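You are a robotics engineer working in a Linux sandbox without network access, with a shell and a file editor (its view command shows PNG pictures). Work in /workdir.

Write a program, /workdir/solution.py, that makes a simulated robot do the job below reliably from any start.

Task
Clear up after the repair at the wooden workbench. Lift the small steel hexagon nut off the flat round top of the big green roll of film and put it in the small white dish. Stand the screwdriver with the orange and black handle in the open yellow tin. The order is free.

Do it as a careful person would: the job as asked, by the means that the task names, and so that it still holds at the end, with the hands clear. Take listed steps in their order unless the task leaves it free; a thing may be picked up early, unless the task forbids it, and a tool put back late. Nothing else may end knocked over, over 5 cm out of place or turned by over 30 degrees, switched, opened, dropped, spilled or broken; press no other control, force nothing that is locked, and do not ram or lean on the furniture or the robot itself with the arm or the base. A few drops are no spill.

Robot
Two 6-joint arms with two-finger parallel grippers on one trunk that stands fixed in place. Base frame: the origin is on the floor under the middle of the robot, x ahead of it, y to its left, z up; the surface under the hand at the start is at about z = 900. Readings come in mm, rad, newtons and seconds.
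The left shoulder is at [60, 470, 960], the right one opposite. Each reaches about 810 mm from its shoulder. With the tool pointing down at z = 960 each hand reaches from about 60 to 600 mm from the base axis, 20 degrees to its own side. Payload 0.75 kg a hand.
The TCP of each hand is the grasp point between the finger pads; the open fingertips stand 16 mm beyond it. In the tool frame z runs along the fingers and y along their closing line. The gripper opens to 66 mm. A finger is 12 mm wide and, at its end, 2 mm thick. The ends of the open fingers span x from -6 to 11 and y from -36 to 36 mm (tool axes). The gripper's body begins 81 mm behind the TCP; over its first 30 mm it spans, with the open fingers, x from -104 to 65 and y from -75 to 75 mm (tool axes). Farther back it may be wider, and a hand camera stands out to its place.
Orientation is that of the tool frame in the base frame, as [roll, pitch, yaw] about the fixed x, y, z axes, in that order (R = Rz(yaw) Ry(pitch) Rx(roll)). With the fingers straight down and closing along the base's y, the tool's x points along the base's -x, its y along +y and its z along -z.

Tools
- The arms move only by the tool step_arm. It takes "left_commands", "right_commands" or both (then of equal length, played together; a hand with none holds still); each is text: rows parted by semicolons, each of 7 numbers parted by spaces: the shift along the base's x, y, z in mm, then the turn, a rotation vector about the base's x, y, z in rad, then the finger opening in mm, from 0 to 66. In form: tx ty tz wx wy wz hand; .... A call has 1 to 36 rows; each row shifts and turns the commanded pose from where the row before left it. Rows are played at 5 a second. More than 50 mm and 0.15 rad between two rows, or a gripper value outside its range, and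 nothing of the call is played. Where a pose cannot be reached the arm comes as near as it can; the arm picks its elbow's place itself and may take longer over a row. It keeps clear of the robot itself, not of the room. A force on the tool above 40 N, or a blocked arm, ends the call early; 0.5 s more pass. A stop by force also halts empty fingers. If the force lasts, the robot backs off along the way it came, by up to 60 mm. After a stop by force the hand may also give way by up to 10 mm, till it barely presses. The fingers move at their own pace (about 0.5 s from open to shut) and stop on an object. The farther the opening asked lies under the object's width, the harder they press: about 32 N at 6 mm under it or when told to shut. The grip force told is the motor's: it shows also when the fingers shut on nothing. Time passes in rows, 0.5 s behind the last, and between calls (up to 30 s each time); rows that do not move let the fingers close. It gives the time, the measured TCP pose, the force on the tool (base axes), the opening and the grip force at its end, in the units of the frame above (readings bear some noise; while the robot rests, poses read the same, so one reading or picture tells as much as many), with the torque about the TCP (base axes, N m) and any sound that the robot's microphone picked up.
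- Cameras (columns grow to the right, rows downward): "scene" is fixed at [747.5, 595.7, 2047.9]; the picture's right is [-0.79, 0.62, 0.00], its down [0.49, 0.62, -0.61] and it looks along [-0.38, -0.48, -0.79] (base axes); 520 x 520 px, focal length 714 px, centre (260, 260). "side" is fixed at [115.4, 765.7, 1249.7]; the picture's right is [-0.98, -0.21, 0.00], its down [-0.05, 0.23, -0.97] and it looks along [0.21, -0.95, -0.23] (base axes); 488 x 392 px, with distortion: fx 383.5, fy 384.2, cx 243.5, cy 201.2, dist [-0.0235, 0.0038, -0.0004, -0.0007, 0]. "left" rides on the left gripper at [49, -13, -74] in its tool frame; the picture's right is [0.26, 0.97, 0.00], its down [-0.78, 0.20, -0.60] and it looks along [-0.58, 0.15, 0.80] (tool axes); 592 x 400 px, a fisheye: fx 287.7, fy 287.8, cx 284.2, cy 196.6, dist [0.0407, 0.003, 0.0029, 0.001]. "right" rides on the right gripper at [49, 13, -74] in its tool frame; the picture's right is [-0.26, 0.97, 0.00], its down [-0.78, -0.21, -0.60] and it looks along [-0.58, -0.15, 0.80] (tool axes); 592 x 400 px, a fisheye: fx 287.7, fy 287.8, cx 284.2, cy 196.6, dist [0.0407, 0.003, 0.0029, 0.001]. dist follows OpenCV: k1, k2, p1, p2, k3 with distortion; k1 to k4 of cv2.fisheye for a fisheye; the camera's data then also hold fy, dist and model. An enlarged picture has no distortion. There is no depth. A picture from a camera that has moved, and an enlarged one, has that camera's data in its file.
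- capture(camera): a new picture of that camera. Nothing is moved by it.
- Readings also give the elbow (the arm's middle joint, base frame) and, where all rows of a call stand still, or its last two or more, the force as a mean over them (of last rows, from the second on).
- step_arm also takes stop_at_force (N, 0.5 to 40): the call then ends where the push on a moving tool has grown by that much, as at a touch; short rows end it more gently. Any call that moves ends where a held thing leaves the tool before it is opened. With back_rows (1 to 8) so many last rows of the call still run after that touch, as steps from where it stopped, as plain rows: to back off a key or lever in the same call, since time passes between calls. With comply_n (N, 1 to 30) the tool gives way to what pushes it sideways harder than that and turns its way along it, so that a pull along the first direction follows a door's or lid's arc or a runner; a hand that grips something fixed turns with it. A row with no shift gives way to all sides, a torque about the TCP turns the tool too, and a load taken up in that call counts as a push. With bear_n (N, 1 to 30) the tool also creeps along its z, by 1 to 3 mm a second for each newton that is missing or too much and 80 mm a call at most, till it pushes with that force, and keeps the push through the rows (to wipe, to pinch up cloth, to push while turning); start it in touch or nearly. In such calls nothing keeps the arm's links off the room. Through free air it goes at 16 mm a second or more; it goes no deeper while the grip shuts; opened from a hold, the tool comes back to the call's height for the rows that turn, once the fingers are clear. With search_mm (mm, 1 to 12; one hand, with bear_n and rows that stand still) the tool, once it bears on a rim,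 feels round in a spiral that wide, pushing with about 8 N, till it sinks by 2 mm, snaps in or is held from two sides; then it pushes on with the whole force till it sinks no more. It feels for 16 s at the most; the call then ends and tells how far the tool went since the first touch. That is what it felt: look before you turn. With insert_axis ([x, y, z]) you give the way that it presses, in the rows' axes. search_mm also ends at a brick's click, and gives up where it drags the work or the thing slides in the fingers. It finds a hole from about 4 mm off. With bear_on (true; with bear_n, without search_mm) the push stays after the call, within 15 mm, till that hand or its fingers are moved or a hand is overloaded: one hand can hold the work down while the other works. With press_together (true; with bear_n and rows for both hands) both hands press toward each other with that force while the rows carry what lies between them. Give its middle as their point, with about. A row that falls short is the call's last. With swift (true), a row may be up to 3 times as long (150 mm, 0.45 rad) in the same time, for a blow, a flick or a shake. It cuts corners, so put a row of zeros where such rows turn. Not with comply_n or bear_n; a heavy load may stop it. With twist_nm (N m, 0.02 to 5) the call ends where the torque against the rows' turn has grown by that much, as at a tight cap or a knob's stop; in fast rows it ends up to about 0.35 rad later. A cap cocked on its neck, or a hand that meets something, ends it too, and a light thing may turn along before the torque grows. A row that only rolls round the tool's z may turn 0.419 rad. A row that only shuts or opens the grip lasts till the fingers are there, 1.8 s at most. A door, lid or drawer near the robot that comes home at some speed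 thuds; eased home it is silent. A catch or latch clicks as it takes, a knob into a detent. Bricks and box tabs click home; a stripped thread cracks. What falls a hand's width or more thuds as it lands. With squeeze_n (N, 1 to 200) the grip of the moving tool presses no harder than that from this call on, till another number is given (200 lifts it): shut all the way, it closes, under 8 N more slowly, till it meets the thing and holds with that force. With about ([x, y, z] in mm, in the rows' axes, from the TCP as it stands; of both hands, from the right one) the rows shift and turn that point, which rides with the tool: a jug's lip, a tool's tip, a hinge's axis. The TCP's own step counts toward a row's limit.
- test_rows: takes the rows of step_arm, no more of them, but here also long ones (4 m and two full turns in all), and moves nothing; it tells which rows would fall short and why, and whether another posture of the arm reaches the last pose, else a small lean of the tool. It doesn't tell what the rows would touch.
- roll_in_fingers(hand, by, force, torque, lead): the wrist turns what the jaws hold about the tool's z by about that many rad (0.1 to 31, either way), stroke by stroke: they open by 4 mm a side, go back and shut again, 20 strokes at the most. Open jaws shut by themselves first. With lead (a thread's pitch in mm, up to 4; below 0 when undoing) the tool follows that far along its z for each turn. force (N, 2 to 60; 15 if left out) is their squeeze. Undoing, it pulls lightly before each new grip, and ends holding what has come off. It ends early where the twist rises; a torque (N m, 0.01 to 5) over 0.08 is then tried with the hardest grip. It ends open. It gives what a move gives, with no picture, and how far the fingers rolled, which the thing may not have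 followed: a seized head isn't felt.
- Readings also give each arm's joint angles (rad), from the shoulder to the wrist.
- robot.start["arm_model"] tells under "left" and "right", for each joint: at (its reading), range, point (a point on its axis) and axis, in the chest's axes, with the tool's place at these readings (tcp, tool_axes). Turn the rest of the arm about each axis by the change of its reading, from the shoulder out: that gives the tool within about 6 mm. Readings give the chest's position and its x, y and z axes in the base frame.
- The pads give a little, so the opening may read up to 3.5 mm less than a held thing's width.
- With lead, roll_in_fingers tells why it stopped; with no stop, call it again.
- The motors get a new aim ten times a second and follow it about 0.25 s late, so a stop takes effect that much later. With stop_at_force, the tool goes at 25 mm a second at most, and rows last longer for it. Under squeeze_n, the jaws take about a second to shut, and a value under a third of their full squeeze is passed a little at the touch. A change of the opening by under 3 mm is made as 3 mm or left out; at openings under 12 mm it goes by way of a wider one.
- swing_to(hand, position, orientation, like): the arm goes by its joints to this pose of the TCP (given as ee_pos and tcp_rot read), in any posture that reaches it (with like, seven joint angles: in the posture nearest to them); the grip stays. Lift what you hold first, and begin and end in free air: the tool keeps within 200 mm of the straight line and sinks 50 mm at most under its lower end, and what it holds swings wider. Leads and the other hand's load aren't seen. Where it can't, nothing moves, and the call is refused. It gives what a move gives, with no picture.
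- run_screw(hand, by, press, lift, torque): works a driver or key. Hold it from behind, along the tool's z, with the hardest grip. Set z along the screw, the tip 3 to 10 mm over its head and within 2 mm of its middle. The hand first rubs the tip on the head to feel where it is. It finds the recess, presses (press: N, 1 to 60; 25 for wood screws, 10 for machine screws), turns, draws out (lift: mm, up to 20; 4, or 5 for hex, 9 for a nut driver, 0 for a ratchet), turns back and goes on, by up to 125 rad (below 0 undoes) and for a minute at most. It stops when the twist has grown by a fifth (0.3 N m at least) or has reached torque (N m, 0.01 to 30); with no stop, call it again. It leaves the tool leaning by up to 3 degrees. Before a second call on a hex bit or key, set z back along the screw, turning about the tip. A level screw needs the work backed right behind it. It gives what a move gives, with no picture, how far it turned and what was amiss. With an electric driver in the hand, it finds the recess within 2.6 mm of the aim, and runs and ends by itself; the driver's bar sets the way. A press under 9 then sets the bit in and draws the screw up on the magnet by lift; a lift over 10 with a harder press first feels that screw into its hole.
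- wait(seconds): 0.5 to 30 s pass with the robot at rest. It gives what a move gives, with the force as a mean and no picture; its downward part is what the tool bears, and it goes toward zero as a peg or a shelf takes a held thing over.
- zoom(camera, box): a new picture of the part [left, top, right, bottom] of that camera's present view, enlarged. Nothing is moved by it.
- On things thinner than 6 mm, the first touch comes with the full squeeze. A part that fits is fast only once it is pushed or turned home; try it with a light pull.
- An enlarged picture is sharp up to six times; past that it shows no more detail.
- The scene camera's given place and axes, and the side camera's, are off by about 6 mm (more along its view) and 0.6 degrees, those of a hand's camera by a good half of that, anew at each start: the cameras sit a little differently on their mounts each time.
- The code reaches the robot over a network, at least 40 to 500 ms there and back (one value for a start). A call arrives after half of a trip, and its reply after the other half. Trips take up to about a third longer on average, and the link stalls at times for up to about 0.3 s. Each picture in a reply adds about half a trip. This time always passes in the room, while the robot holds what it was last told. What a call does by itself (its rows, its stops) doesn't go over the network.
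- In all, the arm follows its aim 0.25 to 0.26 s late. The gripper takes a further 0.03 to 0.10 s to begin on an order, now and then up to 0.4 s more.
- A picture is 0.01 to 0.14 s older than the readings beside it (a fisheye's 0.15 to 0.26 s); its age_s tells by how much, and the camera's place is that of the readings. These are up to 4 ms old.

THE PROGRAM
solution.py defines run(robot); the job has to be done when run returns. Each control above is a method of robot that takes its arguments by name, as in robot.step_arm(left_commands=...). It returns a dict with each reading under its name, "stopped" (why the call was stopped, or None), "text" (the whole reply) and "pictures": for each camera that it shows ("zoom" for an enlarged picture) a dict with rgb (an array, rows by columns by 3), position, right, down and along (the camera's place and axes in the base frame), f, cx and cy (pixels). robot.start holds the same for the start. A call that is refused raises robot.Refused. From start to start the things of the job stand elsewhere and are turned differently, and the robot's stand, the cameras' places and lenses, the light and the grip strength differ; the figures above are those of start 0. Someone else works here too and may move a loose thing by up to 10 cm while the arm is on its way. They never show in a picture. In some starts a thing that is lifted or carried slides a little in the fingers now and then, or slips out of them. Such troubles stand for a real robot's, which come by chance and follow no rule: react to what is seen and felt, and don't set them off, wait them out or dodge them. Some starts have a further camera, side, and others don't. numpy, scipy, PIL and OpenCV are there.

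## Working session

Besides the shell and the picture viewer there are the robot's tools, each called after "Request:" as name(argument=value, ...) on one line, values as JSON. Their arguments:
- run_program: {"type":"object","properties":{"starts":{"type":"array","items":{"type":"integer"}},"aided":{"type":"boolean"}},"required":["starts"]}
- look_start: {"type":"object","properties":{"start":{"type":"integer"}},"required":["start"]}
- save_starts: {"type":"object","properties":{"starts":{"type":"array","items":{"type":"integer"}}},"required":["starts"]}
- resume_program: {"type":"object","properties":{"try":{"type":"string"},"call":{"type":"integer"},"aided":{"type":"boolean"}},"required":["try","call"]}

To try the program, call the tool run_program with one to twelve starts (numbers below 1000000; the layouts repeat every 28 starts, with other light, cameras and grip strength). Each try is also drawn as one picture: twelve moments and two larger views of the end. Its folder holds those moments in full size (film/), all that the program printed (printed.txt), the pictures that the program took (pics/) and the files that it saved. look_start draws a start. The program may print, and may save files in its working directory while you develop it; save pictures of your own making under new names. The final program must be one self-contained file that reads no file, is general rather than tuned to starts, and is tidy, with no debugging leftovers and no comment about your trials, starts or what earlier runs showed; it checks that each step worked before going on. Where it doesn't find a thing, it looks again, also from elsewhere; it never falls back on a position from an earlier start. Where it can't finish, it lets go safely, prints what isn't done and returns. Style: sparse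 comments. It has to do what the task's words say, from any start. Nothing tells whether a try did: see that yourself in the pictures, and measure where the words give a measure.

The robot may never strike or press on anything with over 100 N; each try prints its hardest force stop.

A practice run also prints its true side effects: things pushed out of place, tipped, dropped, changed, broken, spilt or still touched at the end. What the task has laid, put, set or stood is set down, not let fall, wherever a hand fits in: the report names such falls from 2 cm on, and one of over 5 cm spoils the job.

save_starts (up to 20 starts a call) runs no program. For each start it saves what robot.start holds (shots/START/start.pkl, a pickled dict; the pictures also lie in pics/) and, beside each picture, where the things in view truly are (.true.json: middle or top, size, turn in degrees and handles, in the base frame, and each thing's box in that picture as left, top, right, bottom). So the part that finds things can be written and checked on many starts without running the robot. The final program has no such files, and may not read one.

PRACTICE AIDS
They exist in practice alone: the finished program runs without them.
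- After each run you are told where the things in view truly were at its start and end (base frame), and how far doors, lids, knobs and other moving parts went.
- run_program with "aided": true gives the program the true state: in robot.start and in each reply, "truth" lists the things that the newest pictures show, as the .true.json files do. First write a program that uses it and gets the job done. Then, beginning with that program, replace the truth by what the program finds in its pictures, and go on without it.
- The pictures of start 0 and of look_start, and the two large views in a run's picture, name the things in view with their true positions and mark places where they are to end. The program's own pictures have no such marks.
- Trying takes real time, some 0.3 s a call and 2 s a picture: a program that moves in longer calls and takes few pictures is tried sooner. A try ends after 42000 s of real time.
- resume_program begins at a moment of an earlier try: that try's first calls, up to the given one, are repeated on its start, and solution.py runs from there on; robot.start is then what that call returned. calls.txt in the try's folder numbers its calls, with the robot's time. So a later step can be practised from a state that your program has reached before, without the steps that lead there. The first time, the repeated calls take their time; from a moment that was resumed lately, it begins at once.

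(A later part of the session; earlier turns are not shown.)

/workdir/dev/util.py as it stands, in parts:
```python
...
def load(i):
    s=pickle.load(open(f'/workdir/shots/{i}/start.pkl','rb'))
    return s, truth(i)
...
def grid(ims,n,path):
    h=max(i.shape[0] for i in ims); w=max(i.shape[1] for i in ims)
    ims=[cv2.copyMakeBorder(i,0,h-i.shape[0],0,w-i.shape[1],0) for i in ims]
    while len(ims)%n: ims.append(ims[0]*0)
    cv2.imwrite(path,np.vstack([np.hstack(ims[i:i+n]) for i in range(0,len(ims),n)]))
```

```bash
cd /workdir; mkdir -p src
cat > src/a_base.py <<'E'
"""Puts the nut from the film roll in the dish and stands the screwdriver in the tin.

Lengths are in mm, angles in rad. The fixed cameras give a rough map; each grasp and each
setting-down is steered by the hand's own camera, by fitting the things' known shapes to edges.
"""
import itertools
from collections import namedtuple

import cv2
import numpy as np
from scipy.spatial.transform import Rotation

BENCH = 900.0
X, Y, Z = np.eye(3)


class Pose(namedtuple("Pose", "pos rot")):
    def __matmul__(self, other):
        return Pose(self.pos + self.rot @ other.pos, self.rot @ other.rot)

    def inverse(self):
        return Pose(-self.pos @ self.rot, self.rot.T)

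    def place(self, points):
        return self.pos + np.asarray(points, float) @ self.rot.T

    def local(self, points):
        return (points - self.pos) @ self.rot

    def shifted(self, by):
        return Pose(self.pos + by, self.rot)


def turn(vector):
    return cv2.Rodrigues(np.asarray(vector, float))[0]


def turn_vector(rot):
    return Rotation.from_matrix(rot).as_rotvec()


def norm(v):
    return np.linalg.norm(v, axis=-1)


def unit(v):
    return v / (norm(v)[..., None] + 1e-12)


def ramp(v, zero, one):
    return np.clip((v - zero) / (one - zero), 0, 1)


def heading(angle):
    return np.stack([np.cos(angle), np.sin(angle), np.zeros_like(angle)], -1)


def bearing(v):
    return np.arctan2(v[..., 1], v[..., 0])


def circle(radius, z, count):
    return radius * heading(np.arange(count) * 2 * np.pi / count) + z * Z


def between(a, b, count):
    return np.linspace(np.asarray(a, float), np.asarray(b, float), count)


E
cat > src/b_vision.py <<'E'
# ---------------------------------------------------------------- pictures

WOOD_TINT = np.array([0.245, 0.35])


class View:
    """A picture with its camera's pose and a map, from 0 to 1, for each kind of colour."""

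    def __init__(self, picture, wood=None):
        self.picture = picture
        axes = np.array([picture["right"], picture["down"], picture["along"]], float).T
        self.pose = Pose(np.array(picture["position"], float), Rotation.from_matrix(axes).as_matrix())
        self.tool = None
        self.rgb = cv2.GaussianBlur(picture["rgb"].astype(np.float32), (0, 0), 0.7)
        self.free = np.ones(self.rgb.shape[:2], np.float32)
        log = np.log(self.rgb + 4)
        tint = np.dstack([log[..., 0] - log[..., 1], log[..., 1] - log[..., 2], log[..., 1]])
        self.wood = self.wood_colour(tint) if wood is None else wood
        red, yellow, light = np.moveaxis(tint - self.wood + [*WOOD_TINT, 0], -1, 0).astype(np.float32)
        warm = red + yellow
        grey = ramp(warm, 0.4, 0.25) * ramp(red, -0.3, -0.2) * ramp(yellow, -0.2, -0.1)
        self.maps = {
            "wood": ramp(warm, 0.28, 0.42) * ramp(red, 0.05, 0.13) * ramp(red, 0.42, 0.35) * ramp(yellow, 0.75, 0.6),
            "orange": ramp(red, 0.32, 0.4) * ramp(yellow, 0.25, 0.38),
            "yellow": ramp(yellow, 0.55, 0.75) * ramp(red, -0.1, 0.02) * ramp(red, 0.4, 0.3),
            "film": ramp(yellow, 0.45, 0.75) * ramp(red, -0.05, -0.2),
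            "pale": grey * ramp(red, 0, -0.05) * ramp(yellow, 0, 0.05) * ramp(light, -0.6, -0.3),
            "white": grey * ramp(light, -0.4, -0.1),
            "black": grey * ramp(light, 0.1, -0.15),
            "steel": ramp(warm, 0.45, 0.25),
            "hollow": np.maximum(ramp(red, 0.15, 0.05) * ramp(light, 0.25, 0), ramp(light, -0.6, -0.9)),
            "dark": ramp(light, 0.1, -0.6),
        }
        self.maps["tin"] = np.maximum(self.maps["yellow"], 0.6 * self.maps["white"])
        self.maps["core"] = np.maximum(ramp(warm, 0.25, 0.45), ramp(light, -0.6, -0.9))

    @staticmethod
    def wood_colour(tint):
        flat = tint[::3, ::3].reshape(-1, 3)
        woody = flat[(np.abs(flat[:, :2] - WOOD_TINT) < [0.14, 0.2]).all(1) & (flat[:, 2] > 3.8)]
        return np.median(woody, 0) if len(woody) > 0.02 * len(flat) else np.array([*WOOD_TINT, 4.8])

    def project(self, points):
        p = self.picture
        x, y, z = np.moveaxis(self.pose.local(points), -1, 0)
        if p.get("model") == "fisheye":
            off = np.hypot(x, y) + 1e-9
            angle = np.minimum(np.arctan2(off, z), 1.6)
            gain = angle * np.polyval([*p["dist"][::-1], 1], angle ** 2) / off
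        else:
            gain = 1 / np.maximum(z, 1e-3)
            if "dist" in p:
                gain = gain * np.polyval([*p["dist"][1::-1], 1], np.minimum((x * x + y * y) * gain ** 2, 2))
        return np.stack([p["cx"] + p["f"] * gain * x, p["cy"] + p.get("fy", p["f"]) * gain * y], -1)

    def sample(self, image, pixels):
        flat = np.clip(pixels.reshape(-1, 2) - 0.5, -9, 9999).astype(np.float32)
        padded = np.resize(flat, (len(flat) // 512 + 1, 512, 2))
        values = cv2.remap(image, padded, None, cv2.INTER_LINEAR, borderValue=0)
        return values.reshape(-1, *image.shape[2:])[:len(flat)].reshape(*pixels.shape[:-1], *image.shape[2:])

    def hide(self, points, margin):
        hull = cv2.convexHull(np.clip(self.project(points), -5000, 5000).astype(np.int32))
        cv2.fillConvexPoly(self.free, hull, 0)
        cv2.polylines(self.free, [hull], True, 0, 2 * margin)

    def scale(self, point):
        """Pixels to the mm at that point."""
        return self.picture["f"] / norm(point - self.pose.pos)


# ---------------------------------------------------------------- shapes
# A shape has patches (colour, points, least share) for the search, and for the fit an outline:
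# pieces of (colour, points, tangents, directions into that colour) as seen from an eye.

def ring_edge(colour, radius, z, eye, inward=None, facing=0, count=48):
    out = circle(1, 0, count)
    points = out * radius + z * Z
    keep = facing * np.sum(out * (eye - points), 1) >= 0
    inward = -out if inward is None else out if inward is OUTWARD else np.tile(inward, (count, 1))
    return colour, points[keep], np.cross(Z, out)[keep], inward[keep]


OUTWARD = object()


def limb_edge(colour, profile, heights, eye):
    radius = np.interp(heights, *profile)
    slope = np.interp(heights + 0.5, *profile) - np.interp(heights - 0.5, *profile)
    cos = (radius + slope * (eye[2] - heights)) / max(norm(eye[:2]), 1e-6)
    keep = np.abs(cos) < 1
    angle = np.arccos(cos[keep])
    out = heading(bearing(eye) + np.r_[angle, -angle])
    radius, slope, heights = (np.tile(v[keep], 2)[:, None] for v in (radius, slope, heights))
    points, normals = out * radius + heights * Z, unit(out - slope * Z)
    return colour, points, unit(np.cross(normals, points - eye)), -normals


class Upright:
    """A round thing that stands on its origin."""
    yaws = [0.0]
    level = BENCH

    @staticmethod
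    def lying(yaw):
        return turn(yaw * Z)

    def hidden(self, points, eye):
        rise = np.clip((self.height - 0.5 - points[..., 2]) / (eye[..., 2] - points[..., 2]), 0, 1)
        way = (eye - points)[..., :2]
        along = np.clip(-np.sum(points[..., :2] * way, -1) / (np.sum(way * way, -1) + 1e-9), 0, rise)
        return (norm(points[..., :2] + along[..., None] * way) < self.radius - 3) & (rise > 0)


class Roll(Upright):
    radius, height, core = 100.0, 130.0, 42.5
    patches = [("core", circle(28, 130, 8), 0.7),
               ("pale", np.vstack([circle(58, 130, 16), circle(85, 130, 20)]), 0.7),
               ("film", np.vstack([circle(100, z, 24) for z in (45, 90)]), 0.0)]

    def outline(self, eye):
        return [ring_edge("pale", self.radius - 0.5, self.height, eye, count=72),
                ring_edge("pale", self.core, self.height, eye, OUTWARD),
                ring_edge("film", self.radius, 0, eye, Z, facing=1),
                limb_edge("film", ([0, 130], [100, 100]), np.linspace(15, 115, 8), eye)]


class Dish(Upright):
    radius, height, floor = 39.3, 30.0, 4.0
    patches = [("white", np.vstack([circle(12, 25, 4), circle(30, 25, 12)]), 0.7),
               ("wood", circle(54, 0, 24), 0.35)]

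    def outline(self, eye):
        return [ring_edge("white", self.radius, self.height, eye, facing=-1),
                ring_edge("white", 36.5, 1, eye, facing=1),
                limb_edge("white", ([0, 30], [37.5, 39.3]), np.linspace(8, 26, 3), eye)]


class Tin(Upright):
    radius, height, floor, mouth = 41.0, 105.0, 3.0, 39.5
    patches = [("hollow", np.vstack([circle(12, 105, 4), circle(29, 105, 12)]), 0.55),
               ("wood", circle(58, 0, 24), 0.3),
               ("tin", np.vstack([circle(41, z, 24) for z in (25, 50, 72)]), 0.0)]

    def outline(self, eye):
        return [ring_edge("dark", self.mouth, self.height, eye),
                ring_edge("yellow", self.radius, 88, eye, -Z, facing=1, count=32),
                ring_edge("yellow", self.radius, 4, eye, Z, facing=1, count=32),
                limb_edge("yellow", ([0, 105], [41, 41]), np.linspace(12, 80, 8), eye)]


class Driver:
    """The screwdriver; its z runs from its middle to its tip."""
    half = 102.0
    level = BENCH + 15.5
    yaws = np.radians(np.arange(0, 360, 7.5))
    profile = ([-102, -100, -96, -92, -50, -35, -24, -16, -7, -1, 1, 98, 102],
               [0, 9, 14.5, 16.3, 16.2, 14.6, 12.6, 12.3, 13.3, 11.5, 3, 3, 0])
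    patches = [("black", np.array([[0, y, z] for y in (-6, 6) for z in (-72, -60, -48, -36)], float), 0.6),
               ("orange", np.array([[0, y, z] for y in (-5, 5) for z in (-16, -8)], float), 0.3),
               ("orange", np.array([[0, y, z] for y in (-8, 0, 8) for z in (-97, -92)], float), 0.2),
               ("wood", np.array([[12, y, z] for y in (-32, 32) for z in (-80, -55, -30, 30, 60)], float), 0.3),
               ("steel", between(20 * Z, 95 * Z, 8), 0.0)]

    @staticmethod
    def lying(yaw):
        return turn(yaw * Z) @ turn(np.pi / 2 * Y)

    def hidden(self, points, eye):
        return np.zeros(np.broadcast_shapes(points.shape, eye.shape)[:-1], bool)

    def outline(self, eye):
        pieces = [limb_edge("orange", self.profile, np.r_[np.arange(-101.5, -93, 0.7), -90, -87], eye),
                  limb_edge("black", self.profile, np.arange(-80., -27, 3), eye),
                  limb_edge("orange", self.profile, np.arange(-20., 0, 2.5), eye),
                  limb_edge("steel", self.profile, np.arange(8., 85, 6), eye),
                  limb_edge("black", self.profile, np.r_[89., 93, 97, 100, 101], eye),
                  ring_edge("orange", 16.2, -84, eye, -Z, facing=1, count=24),
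                  ring_edge("orange", 12.6, -24, eye, Z, facing=1, count=24)]
        seen = []
        for colour, points, tangents, inward in pieces:
            ray = points[:, None] + unit(eye - points)[:, None] * np.arange(4, 150, 4)[:, None]
            keep = (norm(ray[..., :2]) > np.interp(ray[..., 2], *self.profile) - 0.5).all(1)
            seen.append((colour, points[keep], tangents[keep], inward[keep]))
        return seen


ROLL, DISH, TIN, DRIVER = Roll(), Dish(), Tin(), Driver()


# ---------------------------------------------------------------- finding

Fit = namedtuple("Fit", "pose error support seen")


def colour_match(view, shape, places, rots, patches):
    """How well the patches' colours show with the shape at each of these poses."""
    eye = np.einsum("ni,nij->nj", view.pose.pos - places, rots)[:, None]
    score = np.ones(len(places))
    for colour, points, least in patches:
        pixels = view.project(places[:, None] + np.einsum("nij,kj->nki", rots, points))
        shown = view.sample(view.free, pixels) * ~shape.hidden(points[None], eye)
        share = (np.sum(view.sample(view.maps[colour], pixels) * shown, 1) + 0.25) / (shown.sum(1) + 0.5)
        score *= (share + 0.3) / 1.3 * (share >= least)
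    return score


def candidates(view, shape, near, reach, count=4):
    step = 5.0 if reach < 200 else 7.0
    line = np.arange(-reach, reach + 1, step)
    anchors = np.stack(np.meshgrid(near[0] + line, near[1] + line, [near[2]]), -1).reshape(-1, 3)
    anchors = anchors[(anchors[:, 0] > 180) & (anchors[:, 0] < 850)]
    colour, points, _ = shape.patches[0]
    middle = points.mean(0)
    anchors = anchors[view.sample(view.maps[colour], view.project(anchors + middle[2] * Z * (len(shape.yaws) == 1))) > 0.5]
    found = []
    for yaw in shape.yaws:
        rot = shape.lying(yaw)
        places = anchors - rot @ middle * [1, 1, 0]
        score = np.ones(len(places))
        for patch in shape.patches:
            score = score * colour_match(view, shape, places, np.broadcast_to(rot, (len(places), 3, 3)), [patch])
            places, score = places[score > 0], score[score > 0]
        found += [(score[i], Pose(places[i], rot)) for i in np.argsort(-score)[:300]]
    best = []
    for _, pose in sorted(found, key=lambda f: -f[0]):
        if all(norm(pose.pos - other.pos) > 25 for other in best):
            best.append(pose)
            if len(best) == count:
                break
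    return best


def fit(view, shape, pose, spread, reach=10.0, rough=0.5):
    """Draws the shape's outline onto the picture's edges.

    The unknowns are the shape's shift, its turn, and the turn of the hand's true pose from the
    view's about the TCP; spread gives how far each may be expected to stray.
    """
    pivot = view.tool.pos if view.tool else view.pose.pos

    def seen_at(x):
        back = turn(-x[6:])
        return Pose(pivot + back @ (pose.pos + x[:3] - pivot), back @ turn(x[3:6]) @ pose.rot)

    x, spread = np.zeros(9), np.asarray(spread, float)
    scale = view.scale(pose.pos)
    noise = np.hypot(0.5, rough * scale)
    widest = max(reach * scale, 3 * noise)
    for width in np.geomspace(widest, 2 * noise, 7):
        at = seen_at(x)
        pieces = shape.outline(at.local(view.pose.pos))
        points, tangents, inward = (np.vstack([p[k] for p in pieces]) for k in (1, 2, 3))
        pixels = view.project(at.place(points))
        normals = unit(view.project(at.place(points + 0.1 * tangents)) - pixels)[:, ::-1] * [1, -1]
        normals *= np.sign(np.sum(normals * (pixels - view.project(at.place(points + 0.1 * inward))), 1))[:, None]
        offsets = np.arange(-int(2 * width) - 4, int(2 * width) + 5) / 2
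        lines = pixels[:, None] + offsets[:, None] * normals[:, None]
        ends = np.cumsum([0] + [len(p[1]) for p in pieces])
        inside = np.vstack([view.sample(view.maps[p[0]], lines[a:b]) for p, a, b in zip(pieces, ends, ends[1:])])
        rgb, free = view.sample(view.rgb, lines), view.sample(view.free, lines) > 0.99
        offsets = offsets[4:-4]
        edge = norm(rgb[:, 5:-3] - rgb[:, 3:-5]) * ramp(inside[:, :-8] - inside[:, 8:], 0.1, 0.4)
        edge *= free[:, :-8] & free[:, 8:]
        shown = free[:, free.shape[1] // 2]
        pick = np.argmax(edge * np.exp(-0.5 * (offsets / width) ** 2), 1)
        around = edge * (np.abs(offsets - offsets[pick][:, None]) <= 1)
        gap = (around @ offsets) / (around.sum(1) + 1e-9)
        good = shown & (edge.max(1) > 3)
        if good.sum() < 8:
            return Fit(pose, np.eye(3), 0.0, 0.0)
        slopes = np.zeros((len(points), 9))
        for k in np.flatnonzero(spread):
            nudge = np.eye(9)[k] * (0.1 if k < 3 else 0.001)
            slopes[:, k] = np.sum((view.project(seen_at(x + nudge).place(points)) - pixels) * normals, 1) / nudge[k]
        slopes *= spread
        change = np.zeros(9)
        for tolerance in np.array([1, 0.6, 0.4, 0.4]) * width:
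            weight = good / (1 + ((gap - slopes @ change) / tolerance) ** 2) ** 2 * min(1, 40 / good.sum()) / noise ** 2
            change = np.linalg.solve(slopes.T @ (slopes * weight[:, None]) + np.eye(9),
                                     slopes.T @ (weight * gap) - x / (spread + 1e-12))
        x += change * spread
    support = np.sum(good & (np.abs(gap - slopes @ change) < 1.5 * noise)) / shown.sum()
    return Fit(Pose(pose.pos + x[:3], turn(x[3:6]) @ pose.rot), turn(x[6:]), support, shown.mean())


E
cat > build.sh <<'E'
cd /workdir; cat src/[a-z]_*.py > solution.py
E
sh build.sh; cat > dev/vis.py <<'E'
import sys; sys.path.insert(0,'/workdir')
from solution import *
from util import load,truth,grid
import pickle,glob,json,time
np.set_printoptions(precision=2,suppress=True,linewidth=200)
def overlay(view,shape,f,im=None,sc=1,col=(0,0,255)):
    if im is None: im=cv2.resize(view.picture['rgb'][:,:,::-1],None,fx=sc,fy=sc,interpolation=cv2.INTER_CUBIC)
    pivot=view.tool.pos if view.tool else view.pose.pos
    at=Pose(pivot+f.error.T@(f.pose.pos-pivot),f.error.T@f.pose.rot)
    for p in shape.outline(at.local(view.pose.pos)):
        for u in view.project(at.place(p[1])):
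            if np.abs(u).max()<3000: cv2.circle(im,tuple(int(v) for v in u*sc),1,col,-1)
    return im
SHAPES=dict(roll=ROLL,dish=DISH,tin=TIN,sd=DRIVER)
E
cat > dev/t_fixed.py <<'E'
from vis import *
cam=sys.argv[1]
t0=time.time()
for i in range(int(sys.argv[2]),int(sys.argv[3])):
    s,t=load(i); v=View(s['pictures'][cam]); line=f'{i:2d} '
    for n,sh in SHAPES.items():
        res=[]
        for c in candidates(v,sh,np.array([500,0,sh.level]),480):
            f=fit(v,sh,c,[30,30,3,0,0,.3*(n=='sd'),0,0,0],rough=.8)
            m=colour_match(v,sh,f.pose.pos[None],f.pose.rot[None],sh.patches)[0]
            res.append((norm(f.pose.pos[:2]-t[n]),f.support,m))
        good=max([r for r in res if r[0]<40],key=lambda r:r[1]*r[2],default=(99,0,0)); bad=max([r for r in res if r[0]>=40],key=lambda r:r[1]*r[2],default=(0,0,0))
        line+=f'| {n} e{good[0]:3.0f} {good[1]:.2f} {good[2]:.2f} x {bad[1]:.2f} {bad[2]:.2f} '
    print(line)
print(time.time()-t0)
E
cd dev; python3 t_fixed.py scene 0 40
```

```text
 0 | roll e 22 0.94 0.54 x 0.00 0.00 | dish e 99 0.00 0.00 x 0.00 0.00 | tin e 31 0.85 0.48 x 0.13 0.29 | sd e 33 0.82 0.52 x 0.54 0.11 
 1 | roll e  2 0.96 0.78 x 0.00 0.00 | dish e 99 0.00 0.00 x 0.00 0.00 | tin e  3 0.55 0.46 x 0.08 0.00 | sd e  5 0.96 0.80 x 0.65 0.22 
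 2 | roll e 22 0.97 0.86 x 0.00 0.00 | dish e 99 0.00 0.00 x 0.00 0.00 | tin e 20 0.91 0.59 x 0.12 0.31 | sd e 30 0.84 0.53 x 0.60 0.26 
 3 | roll e  8 0.97 0.81 x 0.00 0.00 | dish e 99 0.00 0.00 x 0.00 0.00 | tin e  6 0.70 0.50 x 0.14 0.25 | sd e  6 0.76 0.31 x 0.46 0.00 
 4 | roll e 19 0.85 0.36 x 0.00 0.00 | dish e 99 0.00 0.00 x 0.00 0.00 | tin e 22 0.66 0.49 x 0.17 0.18 | sd e 21 0.70 0.26 x 0.46 0.09 
 5 | roll e  9 0.87 0.50 x 0.00 0.00 | dish e 99 0.00 0.00 x 0.00 0.00 | tin e 12 0.64 0.53 x 0.24 0.33 | sd e 12 0.87 0.34 x 0.60 0.10 
 6 | roll e  4 0.96 0.76 x 0.00 0.00 | dish e 99 0.00 0.00 x 0.00 0.00 | tin e  4 0.87 0.73 x 0.32 0.29 | sd e  6 0.85 0.17 x 0.58 0.00 
 7 | roll e  8 0.95 0.46 x 0.00 0.00 | dish e 99 0.00 0.00 x 0.00 0.00 | tin e  9 0.85 0.55 x 0.10 0.31 | sd e  8 0.83 0.40 x 0.35 0.11 
 8 | roll e 17 0.85 0.32 x 0.00 0.00 | dish e 99 0.00 0.00 x 0.00 0.00 | tin e 15 0.74 0.57 x 0.00 0.22 | sd e 17 0.88 0.45 x 0.46 0.25 
 9 | roll e  1 0.96 0.75 x 0.00 0.00 | dish e 99 0.00 0.00 x 0.00 0.00 | tin e  3 0.88 0.66 x 0.32 0.33 | sd e  5 0.77 0.45 x 0.55 0.10 
10 | roll e  8 0.87 0.54 x 0.00 0.00 | dish e 99 0.00 0.00 x 0.00 0.00 | tin e 13 0.62 0.51 x 0.22 0.21 | sd e 11 0.82 0.00 x 0.56 0.09 
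11 | roll e 11 0.94 0.27 x 0.00 0.00 | dish e 99 0.00 0.00 x 0.00 0.00 | tin e 18 0.84 0.58 x 0.29 0.23 | sd e 13 0.92 0.68 x 0.66 0.20 
12 | roll e 13 0.98 0.65 x 0.00 0.00 | dish e 99 0.00 0.00 x 0.00 0.00 | tin e 19 0.91 0.00 x 0.00 0.42 | sd e 99 0.00 0.00 x 0.00 0.10 
13 | roll e 16 0.96 0.71 x 0.00 0.00 | dish e 99 0.00 0.00 x 0.00 0.00 | tin e 17 0.56 0.56 x 0.36 0.24 | sd e 18 0.65 0.00 x 0.44 0.00 
14 | roll e 11 0.93 0.61 x 0.00 0.00 | dish e 99 0.00 0.00 x 0.00 0.00 | tin e 10 0.56 0.46 x 0.18 0.25 | sd e 99 0.00 0.00 x 0.00 0.10 
15 | roll e  9 0.92 0.60 x 0.00 0.00 | dish e 99 0.00 0.00 x 0.00 0.00 | tin e  9 0.62 0.39 x 0.17 0.19 | sd e  7 0.85 0.33 x 0.58 0.29 
16 | roll e  3 0.97 0.76 x 0.00 0.00 | dish e 99 0.00 0.00 x 0.00 0.00 | tin e 99 0.00 0.00 x 0.33 0.28 | sd e  6 0.94 0.68 x 0.63 0.62 
17 | roll e 13 0.96 0.81 x 0.00 0.00 | dish e 99 0.00 0.00 x 0.00 0.00 | tin e 10 0.60 0.50 x 0.20 0.26 | sd e 10 0.91 0.30 x 0.52 0.00 
18 | roll e  8 0.97 0.79 x 0.00 0.00 | dish e 99 0.00 0.00 x 0.00 0.00 | tin e  8 0.72 0.52 x 0.00 0.00 | sd e  9 0.63 0.00 x 0.00 0.00 
19 | roll e  9 0.88 0.52 x 0.00 0.00 | dish e 99 0.00 0.00 x 0.00 0.00 | tin e  9 0.71 0.60 x 0.00 0.27 | sd e  8 0.91 0.53 x 0.51 0.11 
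20 | roll e 11 0.88 0.57 x 0.00 0.00 | dish e 99 0.00 0.00 x 0.00 0.00 | tin e  9 0.66 0.43 x 0.39 0.24 | sd e 10 0.84 0.52 x 0.58 0.13 
21 | roll e  1 0.86 0.37 x 0.00 0.00 | dish e 99 0.00 0.00 x 0.00 0.00 | tin e  4 0.62 0.51 x 0.00 0.22 | sd e  1 0.82 0.00 x 0.56 0.00 
22 | roll e  3 0.96 0.71 x 0.00 0.00 | dish e 99 0.00 0.00 x 0.00 0.00 | tin e  3 0.73 0.38 x 0.28 0.23 | sd e 99 0.00 0.00 x 0.00 0.00 
23 | roll e  5 0.99 0.88 x 0.00 0.00 | dish e 99 0.00 0.00 x 0.00 0.00 | tin e 99 0.00 0.00 x 0.26 0.36 | sd e 21 0.81 0.21 x 0.54 0.21 
24 | roll e 13 0.96 0.81 x 0.00 0.00 | dish e 99 0.00 0.00 x 0.00 0.00 | tin e 15 0.63 0.51 x 0.22 0.24 | sd e 99 0.00 0.00 x 0.00 0.00 
25 | roll e 17 0.99 0.87 x 0.00 0.00 | dish e 99 0.00 0.00 x 0.00 0.00 | tin e 99 0.00 0.00 x 0.54 0.34 | sd e 99 0.00 0.00 x 0.00 0.00 
26 | roll e  5 0.98 0.89 x 0.00 0.00 | dish e 99 0.00 0.00 x 0.00 0.00 | tin e 99 0.00 0.00 x 0.00 0.42 | sd e 27 0.64 0.00 x 0.38 0.00 
27 | roll e  5 0.94 0.73 x 0.00 0.00 | dish e 99 0.00 0.00 x 0.00 0.00 | tin e  6 0.90 0.59 x 0.00 0.37 | sd e  3 0.87 0.64 x 0.62 0.16 
28 | roll e  8 0.99 0.88 x 0.00 0.00 | dish e 99 0.00 0.00 x 0.00 0.00 | tin e 99 0.00 0.00 x 0.12 0.31 | sd e 99 0.00 0.00 x 0.00 0.00 
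29 | roll e  6 0.98 0.66 x 0.00 0.00 | dish e 99 0.00 0.00 x 0.00 0.00 | tin e  5 0.93 0.00 x 0.08 0.25 | sd e 17 0.27 0.08 x 0.33 0.05 
30 | roll e  8 0.97 0.84 x 0.00 0.00 | dish e 99 0.00 0.00 x 0.00 0.00 | tin e  3 0.87 0.73 x 0.26 0.26 | sd e  5 0.80 0.38 x 0.55 0.27 
31 | roll e 19 0.97 0.87 x 0.00 0.00 | dish e 99 0.00 0.00 x 0.00 0.00 | tin e 18 0.66 0.55 x 0.27 0.30 | sd e 18 0.70 0.00 x 0.38 0.00 
32 | roll e  3 0.88 0.56 x 0.00 0.00 | dish e 99 0.00 0.00 x 0.00 0.00 | tin e  3 0.78 0.69 x 0.26 0.28 | sd e  6 0.73 0.42 x 0.57 0.15 
33 | roll e  1 0.81 0.24 x 0.00 0.00 | dish e 99 0.00 0.00 x 0.00 0.00 | tin e  3 0.65 0.60 x 0.13 0.21 | sd e  1 0.87 0.30 x 0.58 0.00 
34 | roll e  7 0.77 0.26 x 0.00 0.00 | dish e 99 0.00 0.00 x 0.00 0.00 | tin e  5 0.76 0.68 x 0.35 0.26 | sd e  5 0.94 0.65 x 0.63 0.16 
35 | roll e 12 0.95 0.69 x 0.00 0.00 | dish e 99 0.00 0.00 x 0.00 0.00 | tin e 16 0.74 0.57 x 0.09 0.24 | sd e 11 0.72 0.00 x 0.53 0.00 
36 | roll e  5 0.95 0.72 x 0.00 0.00 | dish e 99 0.00 0.00 x 0.00 0.00 | tin e  6 0.82 0.60 x 0.26 0.21 | sd e  7 0.94 0.00 x 0.61 0.20 
37 | roll e 16 0.94 0.75 x 0.00 0.00 | dish e 99 0.00 0.00 x 0.00 0.00 | tin e 19 0.72 0.60 x 0.29 0.31 | sd e 18 0.71 0.24 x 0.46 0.00 
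38 | roll e  5 0.94 0.73 x 0.00 0.00 | dish e 99 0.00 0.00 x 0.00 0.00 | tin e 10 0.79 0.63 x 0.00 0.00 | sd e  7 0.87 0.65 x 0.57 0.15 
39 | roll e 13 0.93 0.73 x 0.00 0.00 | dish e 99 0.00 0.00 x 0.00 0.00 | tin e 11 0.77 0.55 x 0.36 0.26 | sd e 12 1.00 0.82 x 0.65 0.22 
9.694195032119751
```

```bash
cd /workdir/dev; python3 - <<'E'
from vis import *
ims=[]
for i in (14,22,24,25,28,18,10,26):
    s,t=load(i); v=View(s['pictures']['scene']); u=v.project(np.r_[t['sd'],915]).astype(int)
    x0,y0=np.clip(u-70,0,380); sl=np.s_[y0:y0+140,x0:x0+140]
    lg=np.log(v.rgb+4); a=lg[...,0]-lg[...,1]-v.wood[0]; b=lg[...,1]-lg[...,2]-v.wood[1]
    m=np.dstack([v.maps['black'],v.maps['wood']*.4,v.maps['orange']])*255
    for im in (v.picture['rgb'][...,::-1],m,np.dstack([128+a*500]*3)):
        ims.append(cv2.resize(np.clip(im[sl],0,255).astype(np.uint8),None,fx=2.2,fy=2.2,interpolation=cv2.INTER_NEAREST))
    print(i,v.wood)
grid(ims,6,'m1.png')
E
```

```text
14 [0.22 0.35 5.2 ]
22 [0.23 0.34 5.13]
24 [0.23 0.36 4.92]
25 [0.34 0.36 4.89]
28 [0.21 0.32 4.9 ]
18 [0.27 0.42 5.03]
10 [0.26 0.38 4.98]
26 [0.26 0.34 4.77]
```

View /workdir/dev/m1.png

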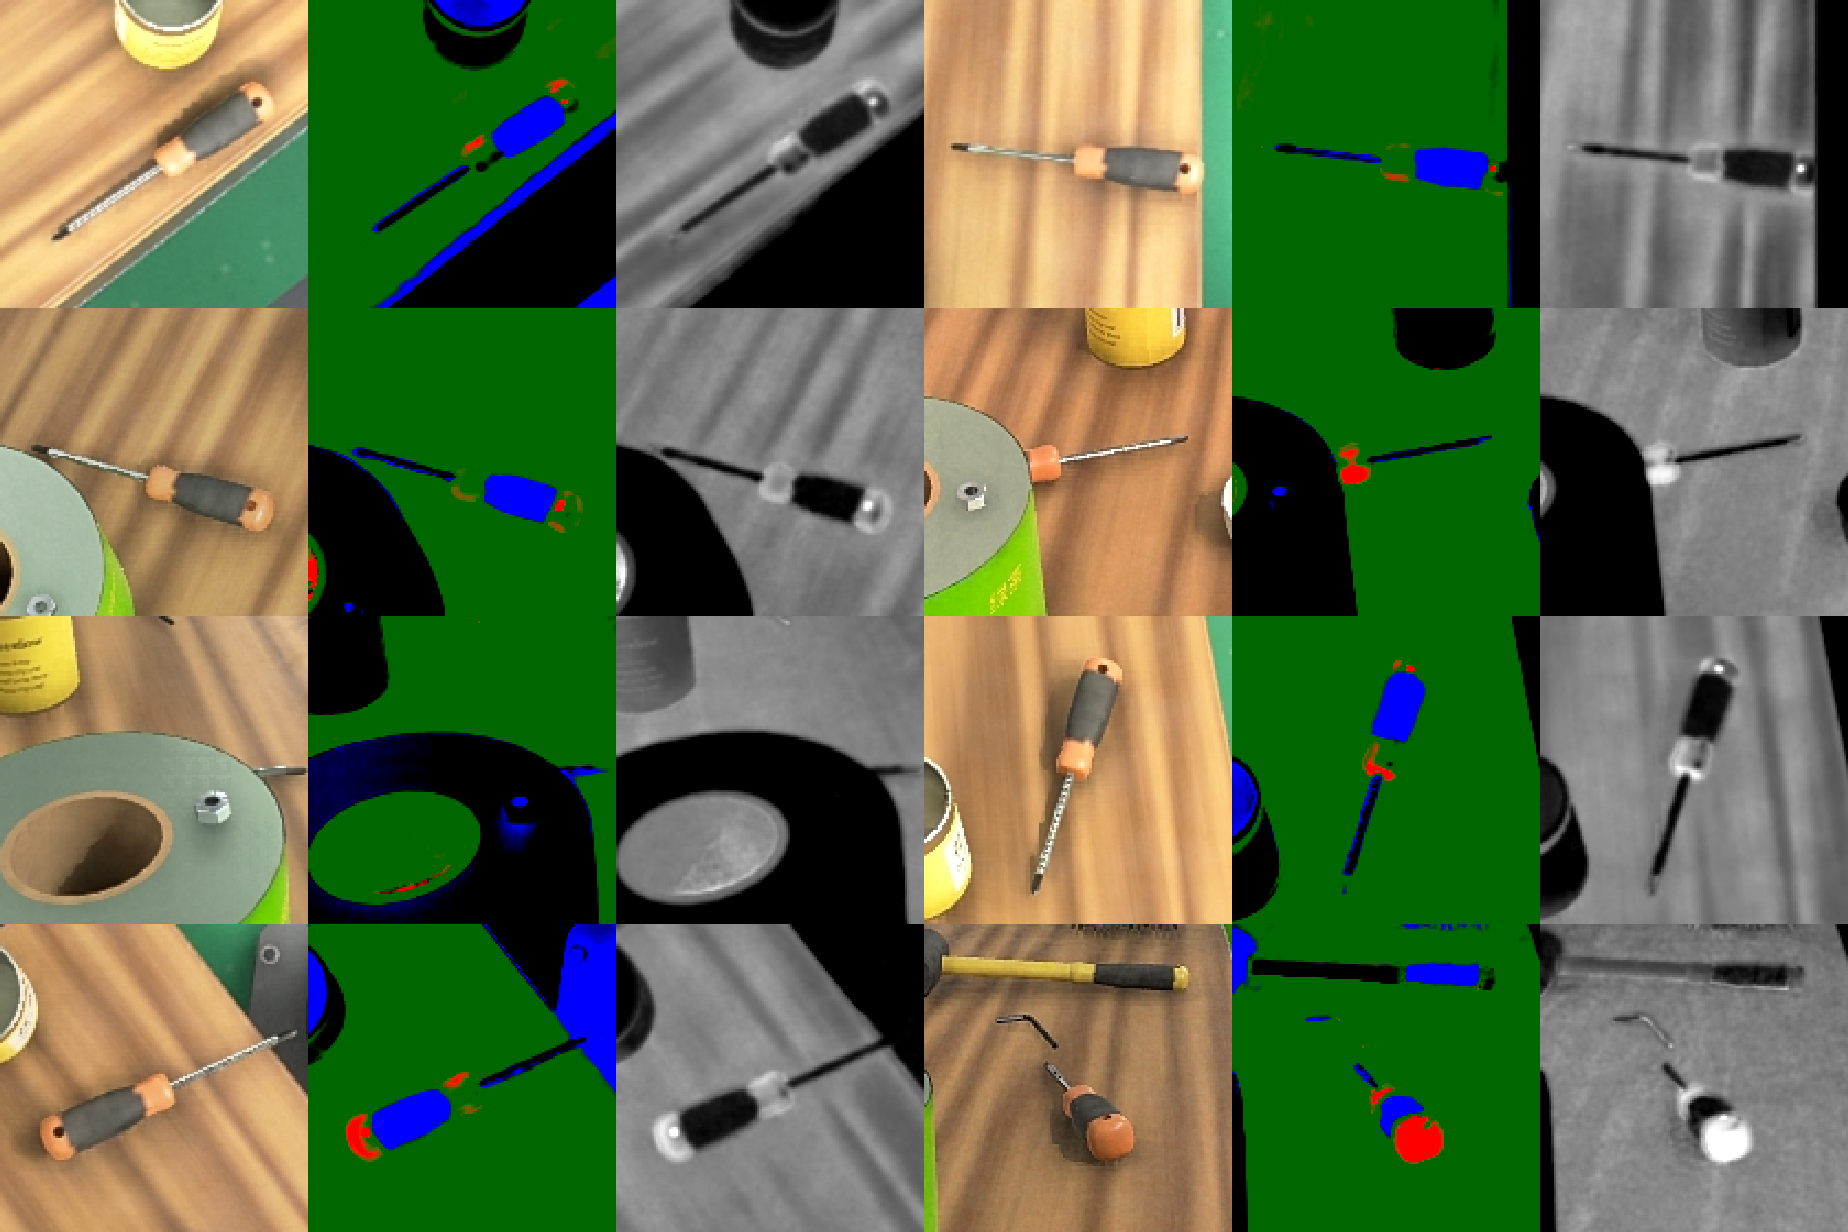

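```bash
cd /workdir && ls -la . src dev && cat build.sh && cat src/a_base.py
```

```text
.:
total 56
drwxr-xr-x  8 agent agent  4096 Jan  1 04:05 .
drwxr-xr-x 22 root  root   4096 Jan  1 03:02 ..
-rw-r--r--  1 agent agent    46 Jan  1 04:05 build.sh
drwxr-xr-x  2 agent agent  4096 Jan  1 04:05 dev
drwxr-xr-x  2 agent agent  4096 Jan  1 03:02 pics
drwxr-xr-x 10 agent agent  4096 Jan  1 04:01 runs
drwxr-xr-x 42 agent agent  4096 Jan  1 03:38 shots
-rw-r--r--  1 agent agent 15869 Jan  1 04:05 solution.py
drwxr-xr-x  2 agent agent  4096 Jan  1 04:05 src
drwxr-xr-x  3 agent agent  4096 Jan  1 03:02 start0

dev:
total 12064
drwxr-xr-x 2 agent agent    4096 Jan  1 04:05 .
drwxr-xr-x 8 agent agent    4096 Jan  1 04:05 ..
-rw-r--r-- 1 agent agent    1831 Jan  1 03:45 kin.py
-rw-r--r-- 1 agent agent 1706829 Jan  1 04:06 m1.png
-rw-r--r-- 1 agent agent 4934874 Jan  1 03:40 m2.png
-rw-r--r-- 1 agent agent 2926219 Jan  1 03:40 m3.png
-rw-r--r-- 1 agent agent 2740678 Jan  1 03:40 m4.png
-rw-r--r-- 1 agent agent     481 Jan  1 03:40 mont.py
-rw-r--r-- 1 agent agent    2092 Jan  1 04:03 stats.py
-rw-r--r-- 1 agent agent     760 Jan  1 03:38 summ.py
-rw-r--r-- 1 agent agent     785 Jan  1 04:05 t_fixed.py
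-rw-r--r-- 1 agent agent    2291 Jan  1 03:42 util.py
-rw-r--r-- 1 agent agent     732 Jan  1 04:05 vis.py

src:
total 28
drwxr-xr-x 2 agent agent  4096 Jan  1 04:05 .
drwxr-xr-x 8 agent agent  4096 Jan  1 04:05 ..
-rw-r--r-- 1 agent agent  1625 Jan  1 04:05 a_base.py
-rw-r--r-- 1 agent agent 14244 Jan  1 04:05 b_vision.py
cd /workdir; cat src/[a-z]_*.py > solution.py
"""Puts the nut from the film roll in the dish and stands the screwdriver in the tin.

Lengths are in mm, angles in rad. The fixed cameras give a rough map; each grasp and each
setting-down is steered by the hand's own camera, by fitting the things' known shapes to edges.
"""
import itertools
from collections import namedtuple

import cv2
import numpy as np
from scipy.spatial.transform import Rotation

BENCH = 900.0
X, Y, Z = np.eye(3)


class Pose(namedtuple("Pose", "pos rot")):
    def __matmul__(self, other):
        return Pose(self.pos + self.rot @ other.pos, self.rot @ other.rot)

    def inverse(self):
        return Pose(-self.pos @ self.rot, self.rot.T)

    def place(self, points):
        return self.pos + np.asarray(points, float) @ self.rot.T

    def local(self, points):
        return (points - self.pos) @ self.rot

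    def shifted(self, by):
        return Pose(self.pos + by, self.rot)


def turn(vector):
    return cv2.Rodrigues(np.asarray(vector, float))[0]


def turn_vector(rot):
    return Rotation.from_matrix(rot).as_rotvec()


def norm(v):
    return np.linalg.norm(v, axis=-1)


def unit(v):
    return v / (norm(v)[..., None] + 1e-12)


def ramp(v, zero, one):
    return np.clip((v - zero) / (one - zero), 0, 1)


def heading(angle):
    return np.stack([np.cos(angle), np.sin(angle), np.zeros_like(angle)], -1)


def bearing(v):
    return np.arctan2(v[..., 1], v[..., 0])


def circle(radius, z, count):
    return radius * heading(np.arange(count) * 2 * np.pi / count) + z * Z


def between(a, b, count):
    return np.linspace(np.asarray(a, float), np.asarray(b, float), count)
```

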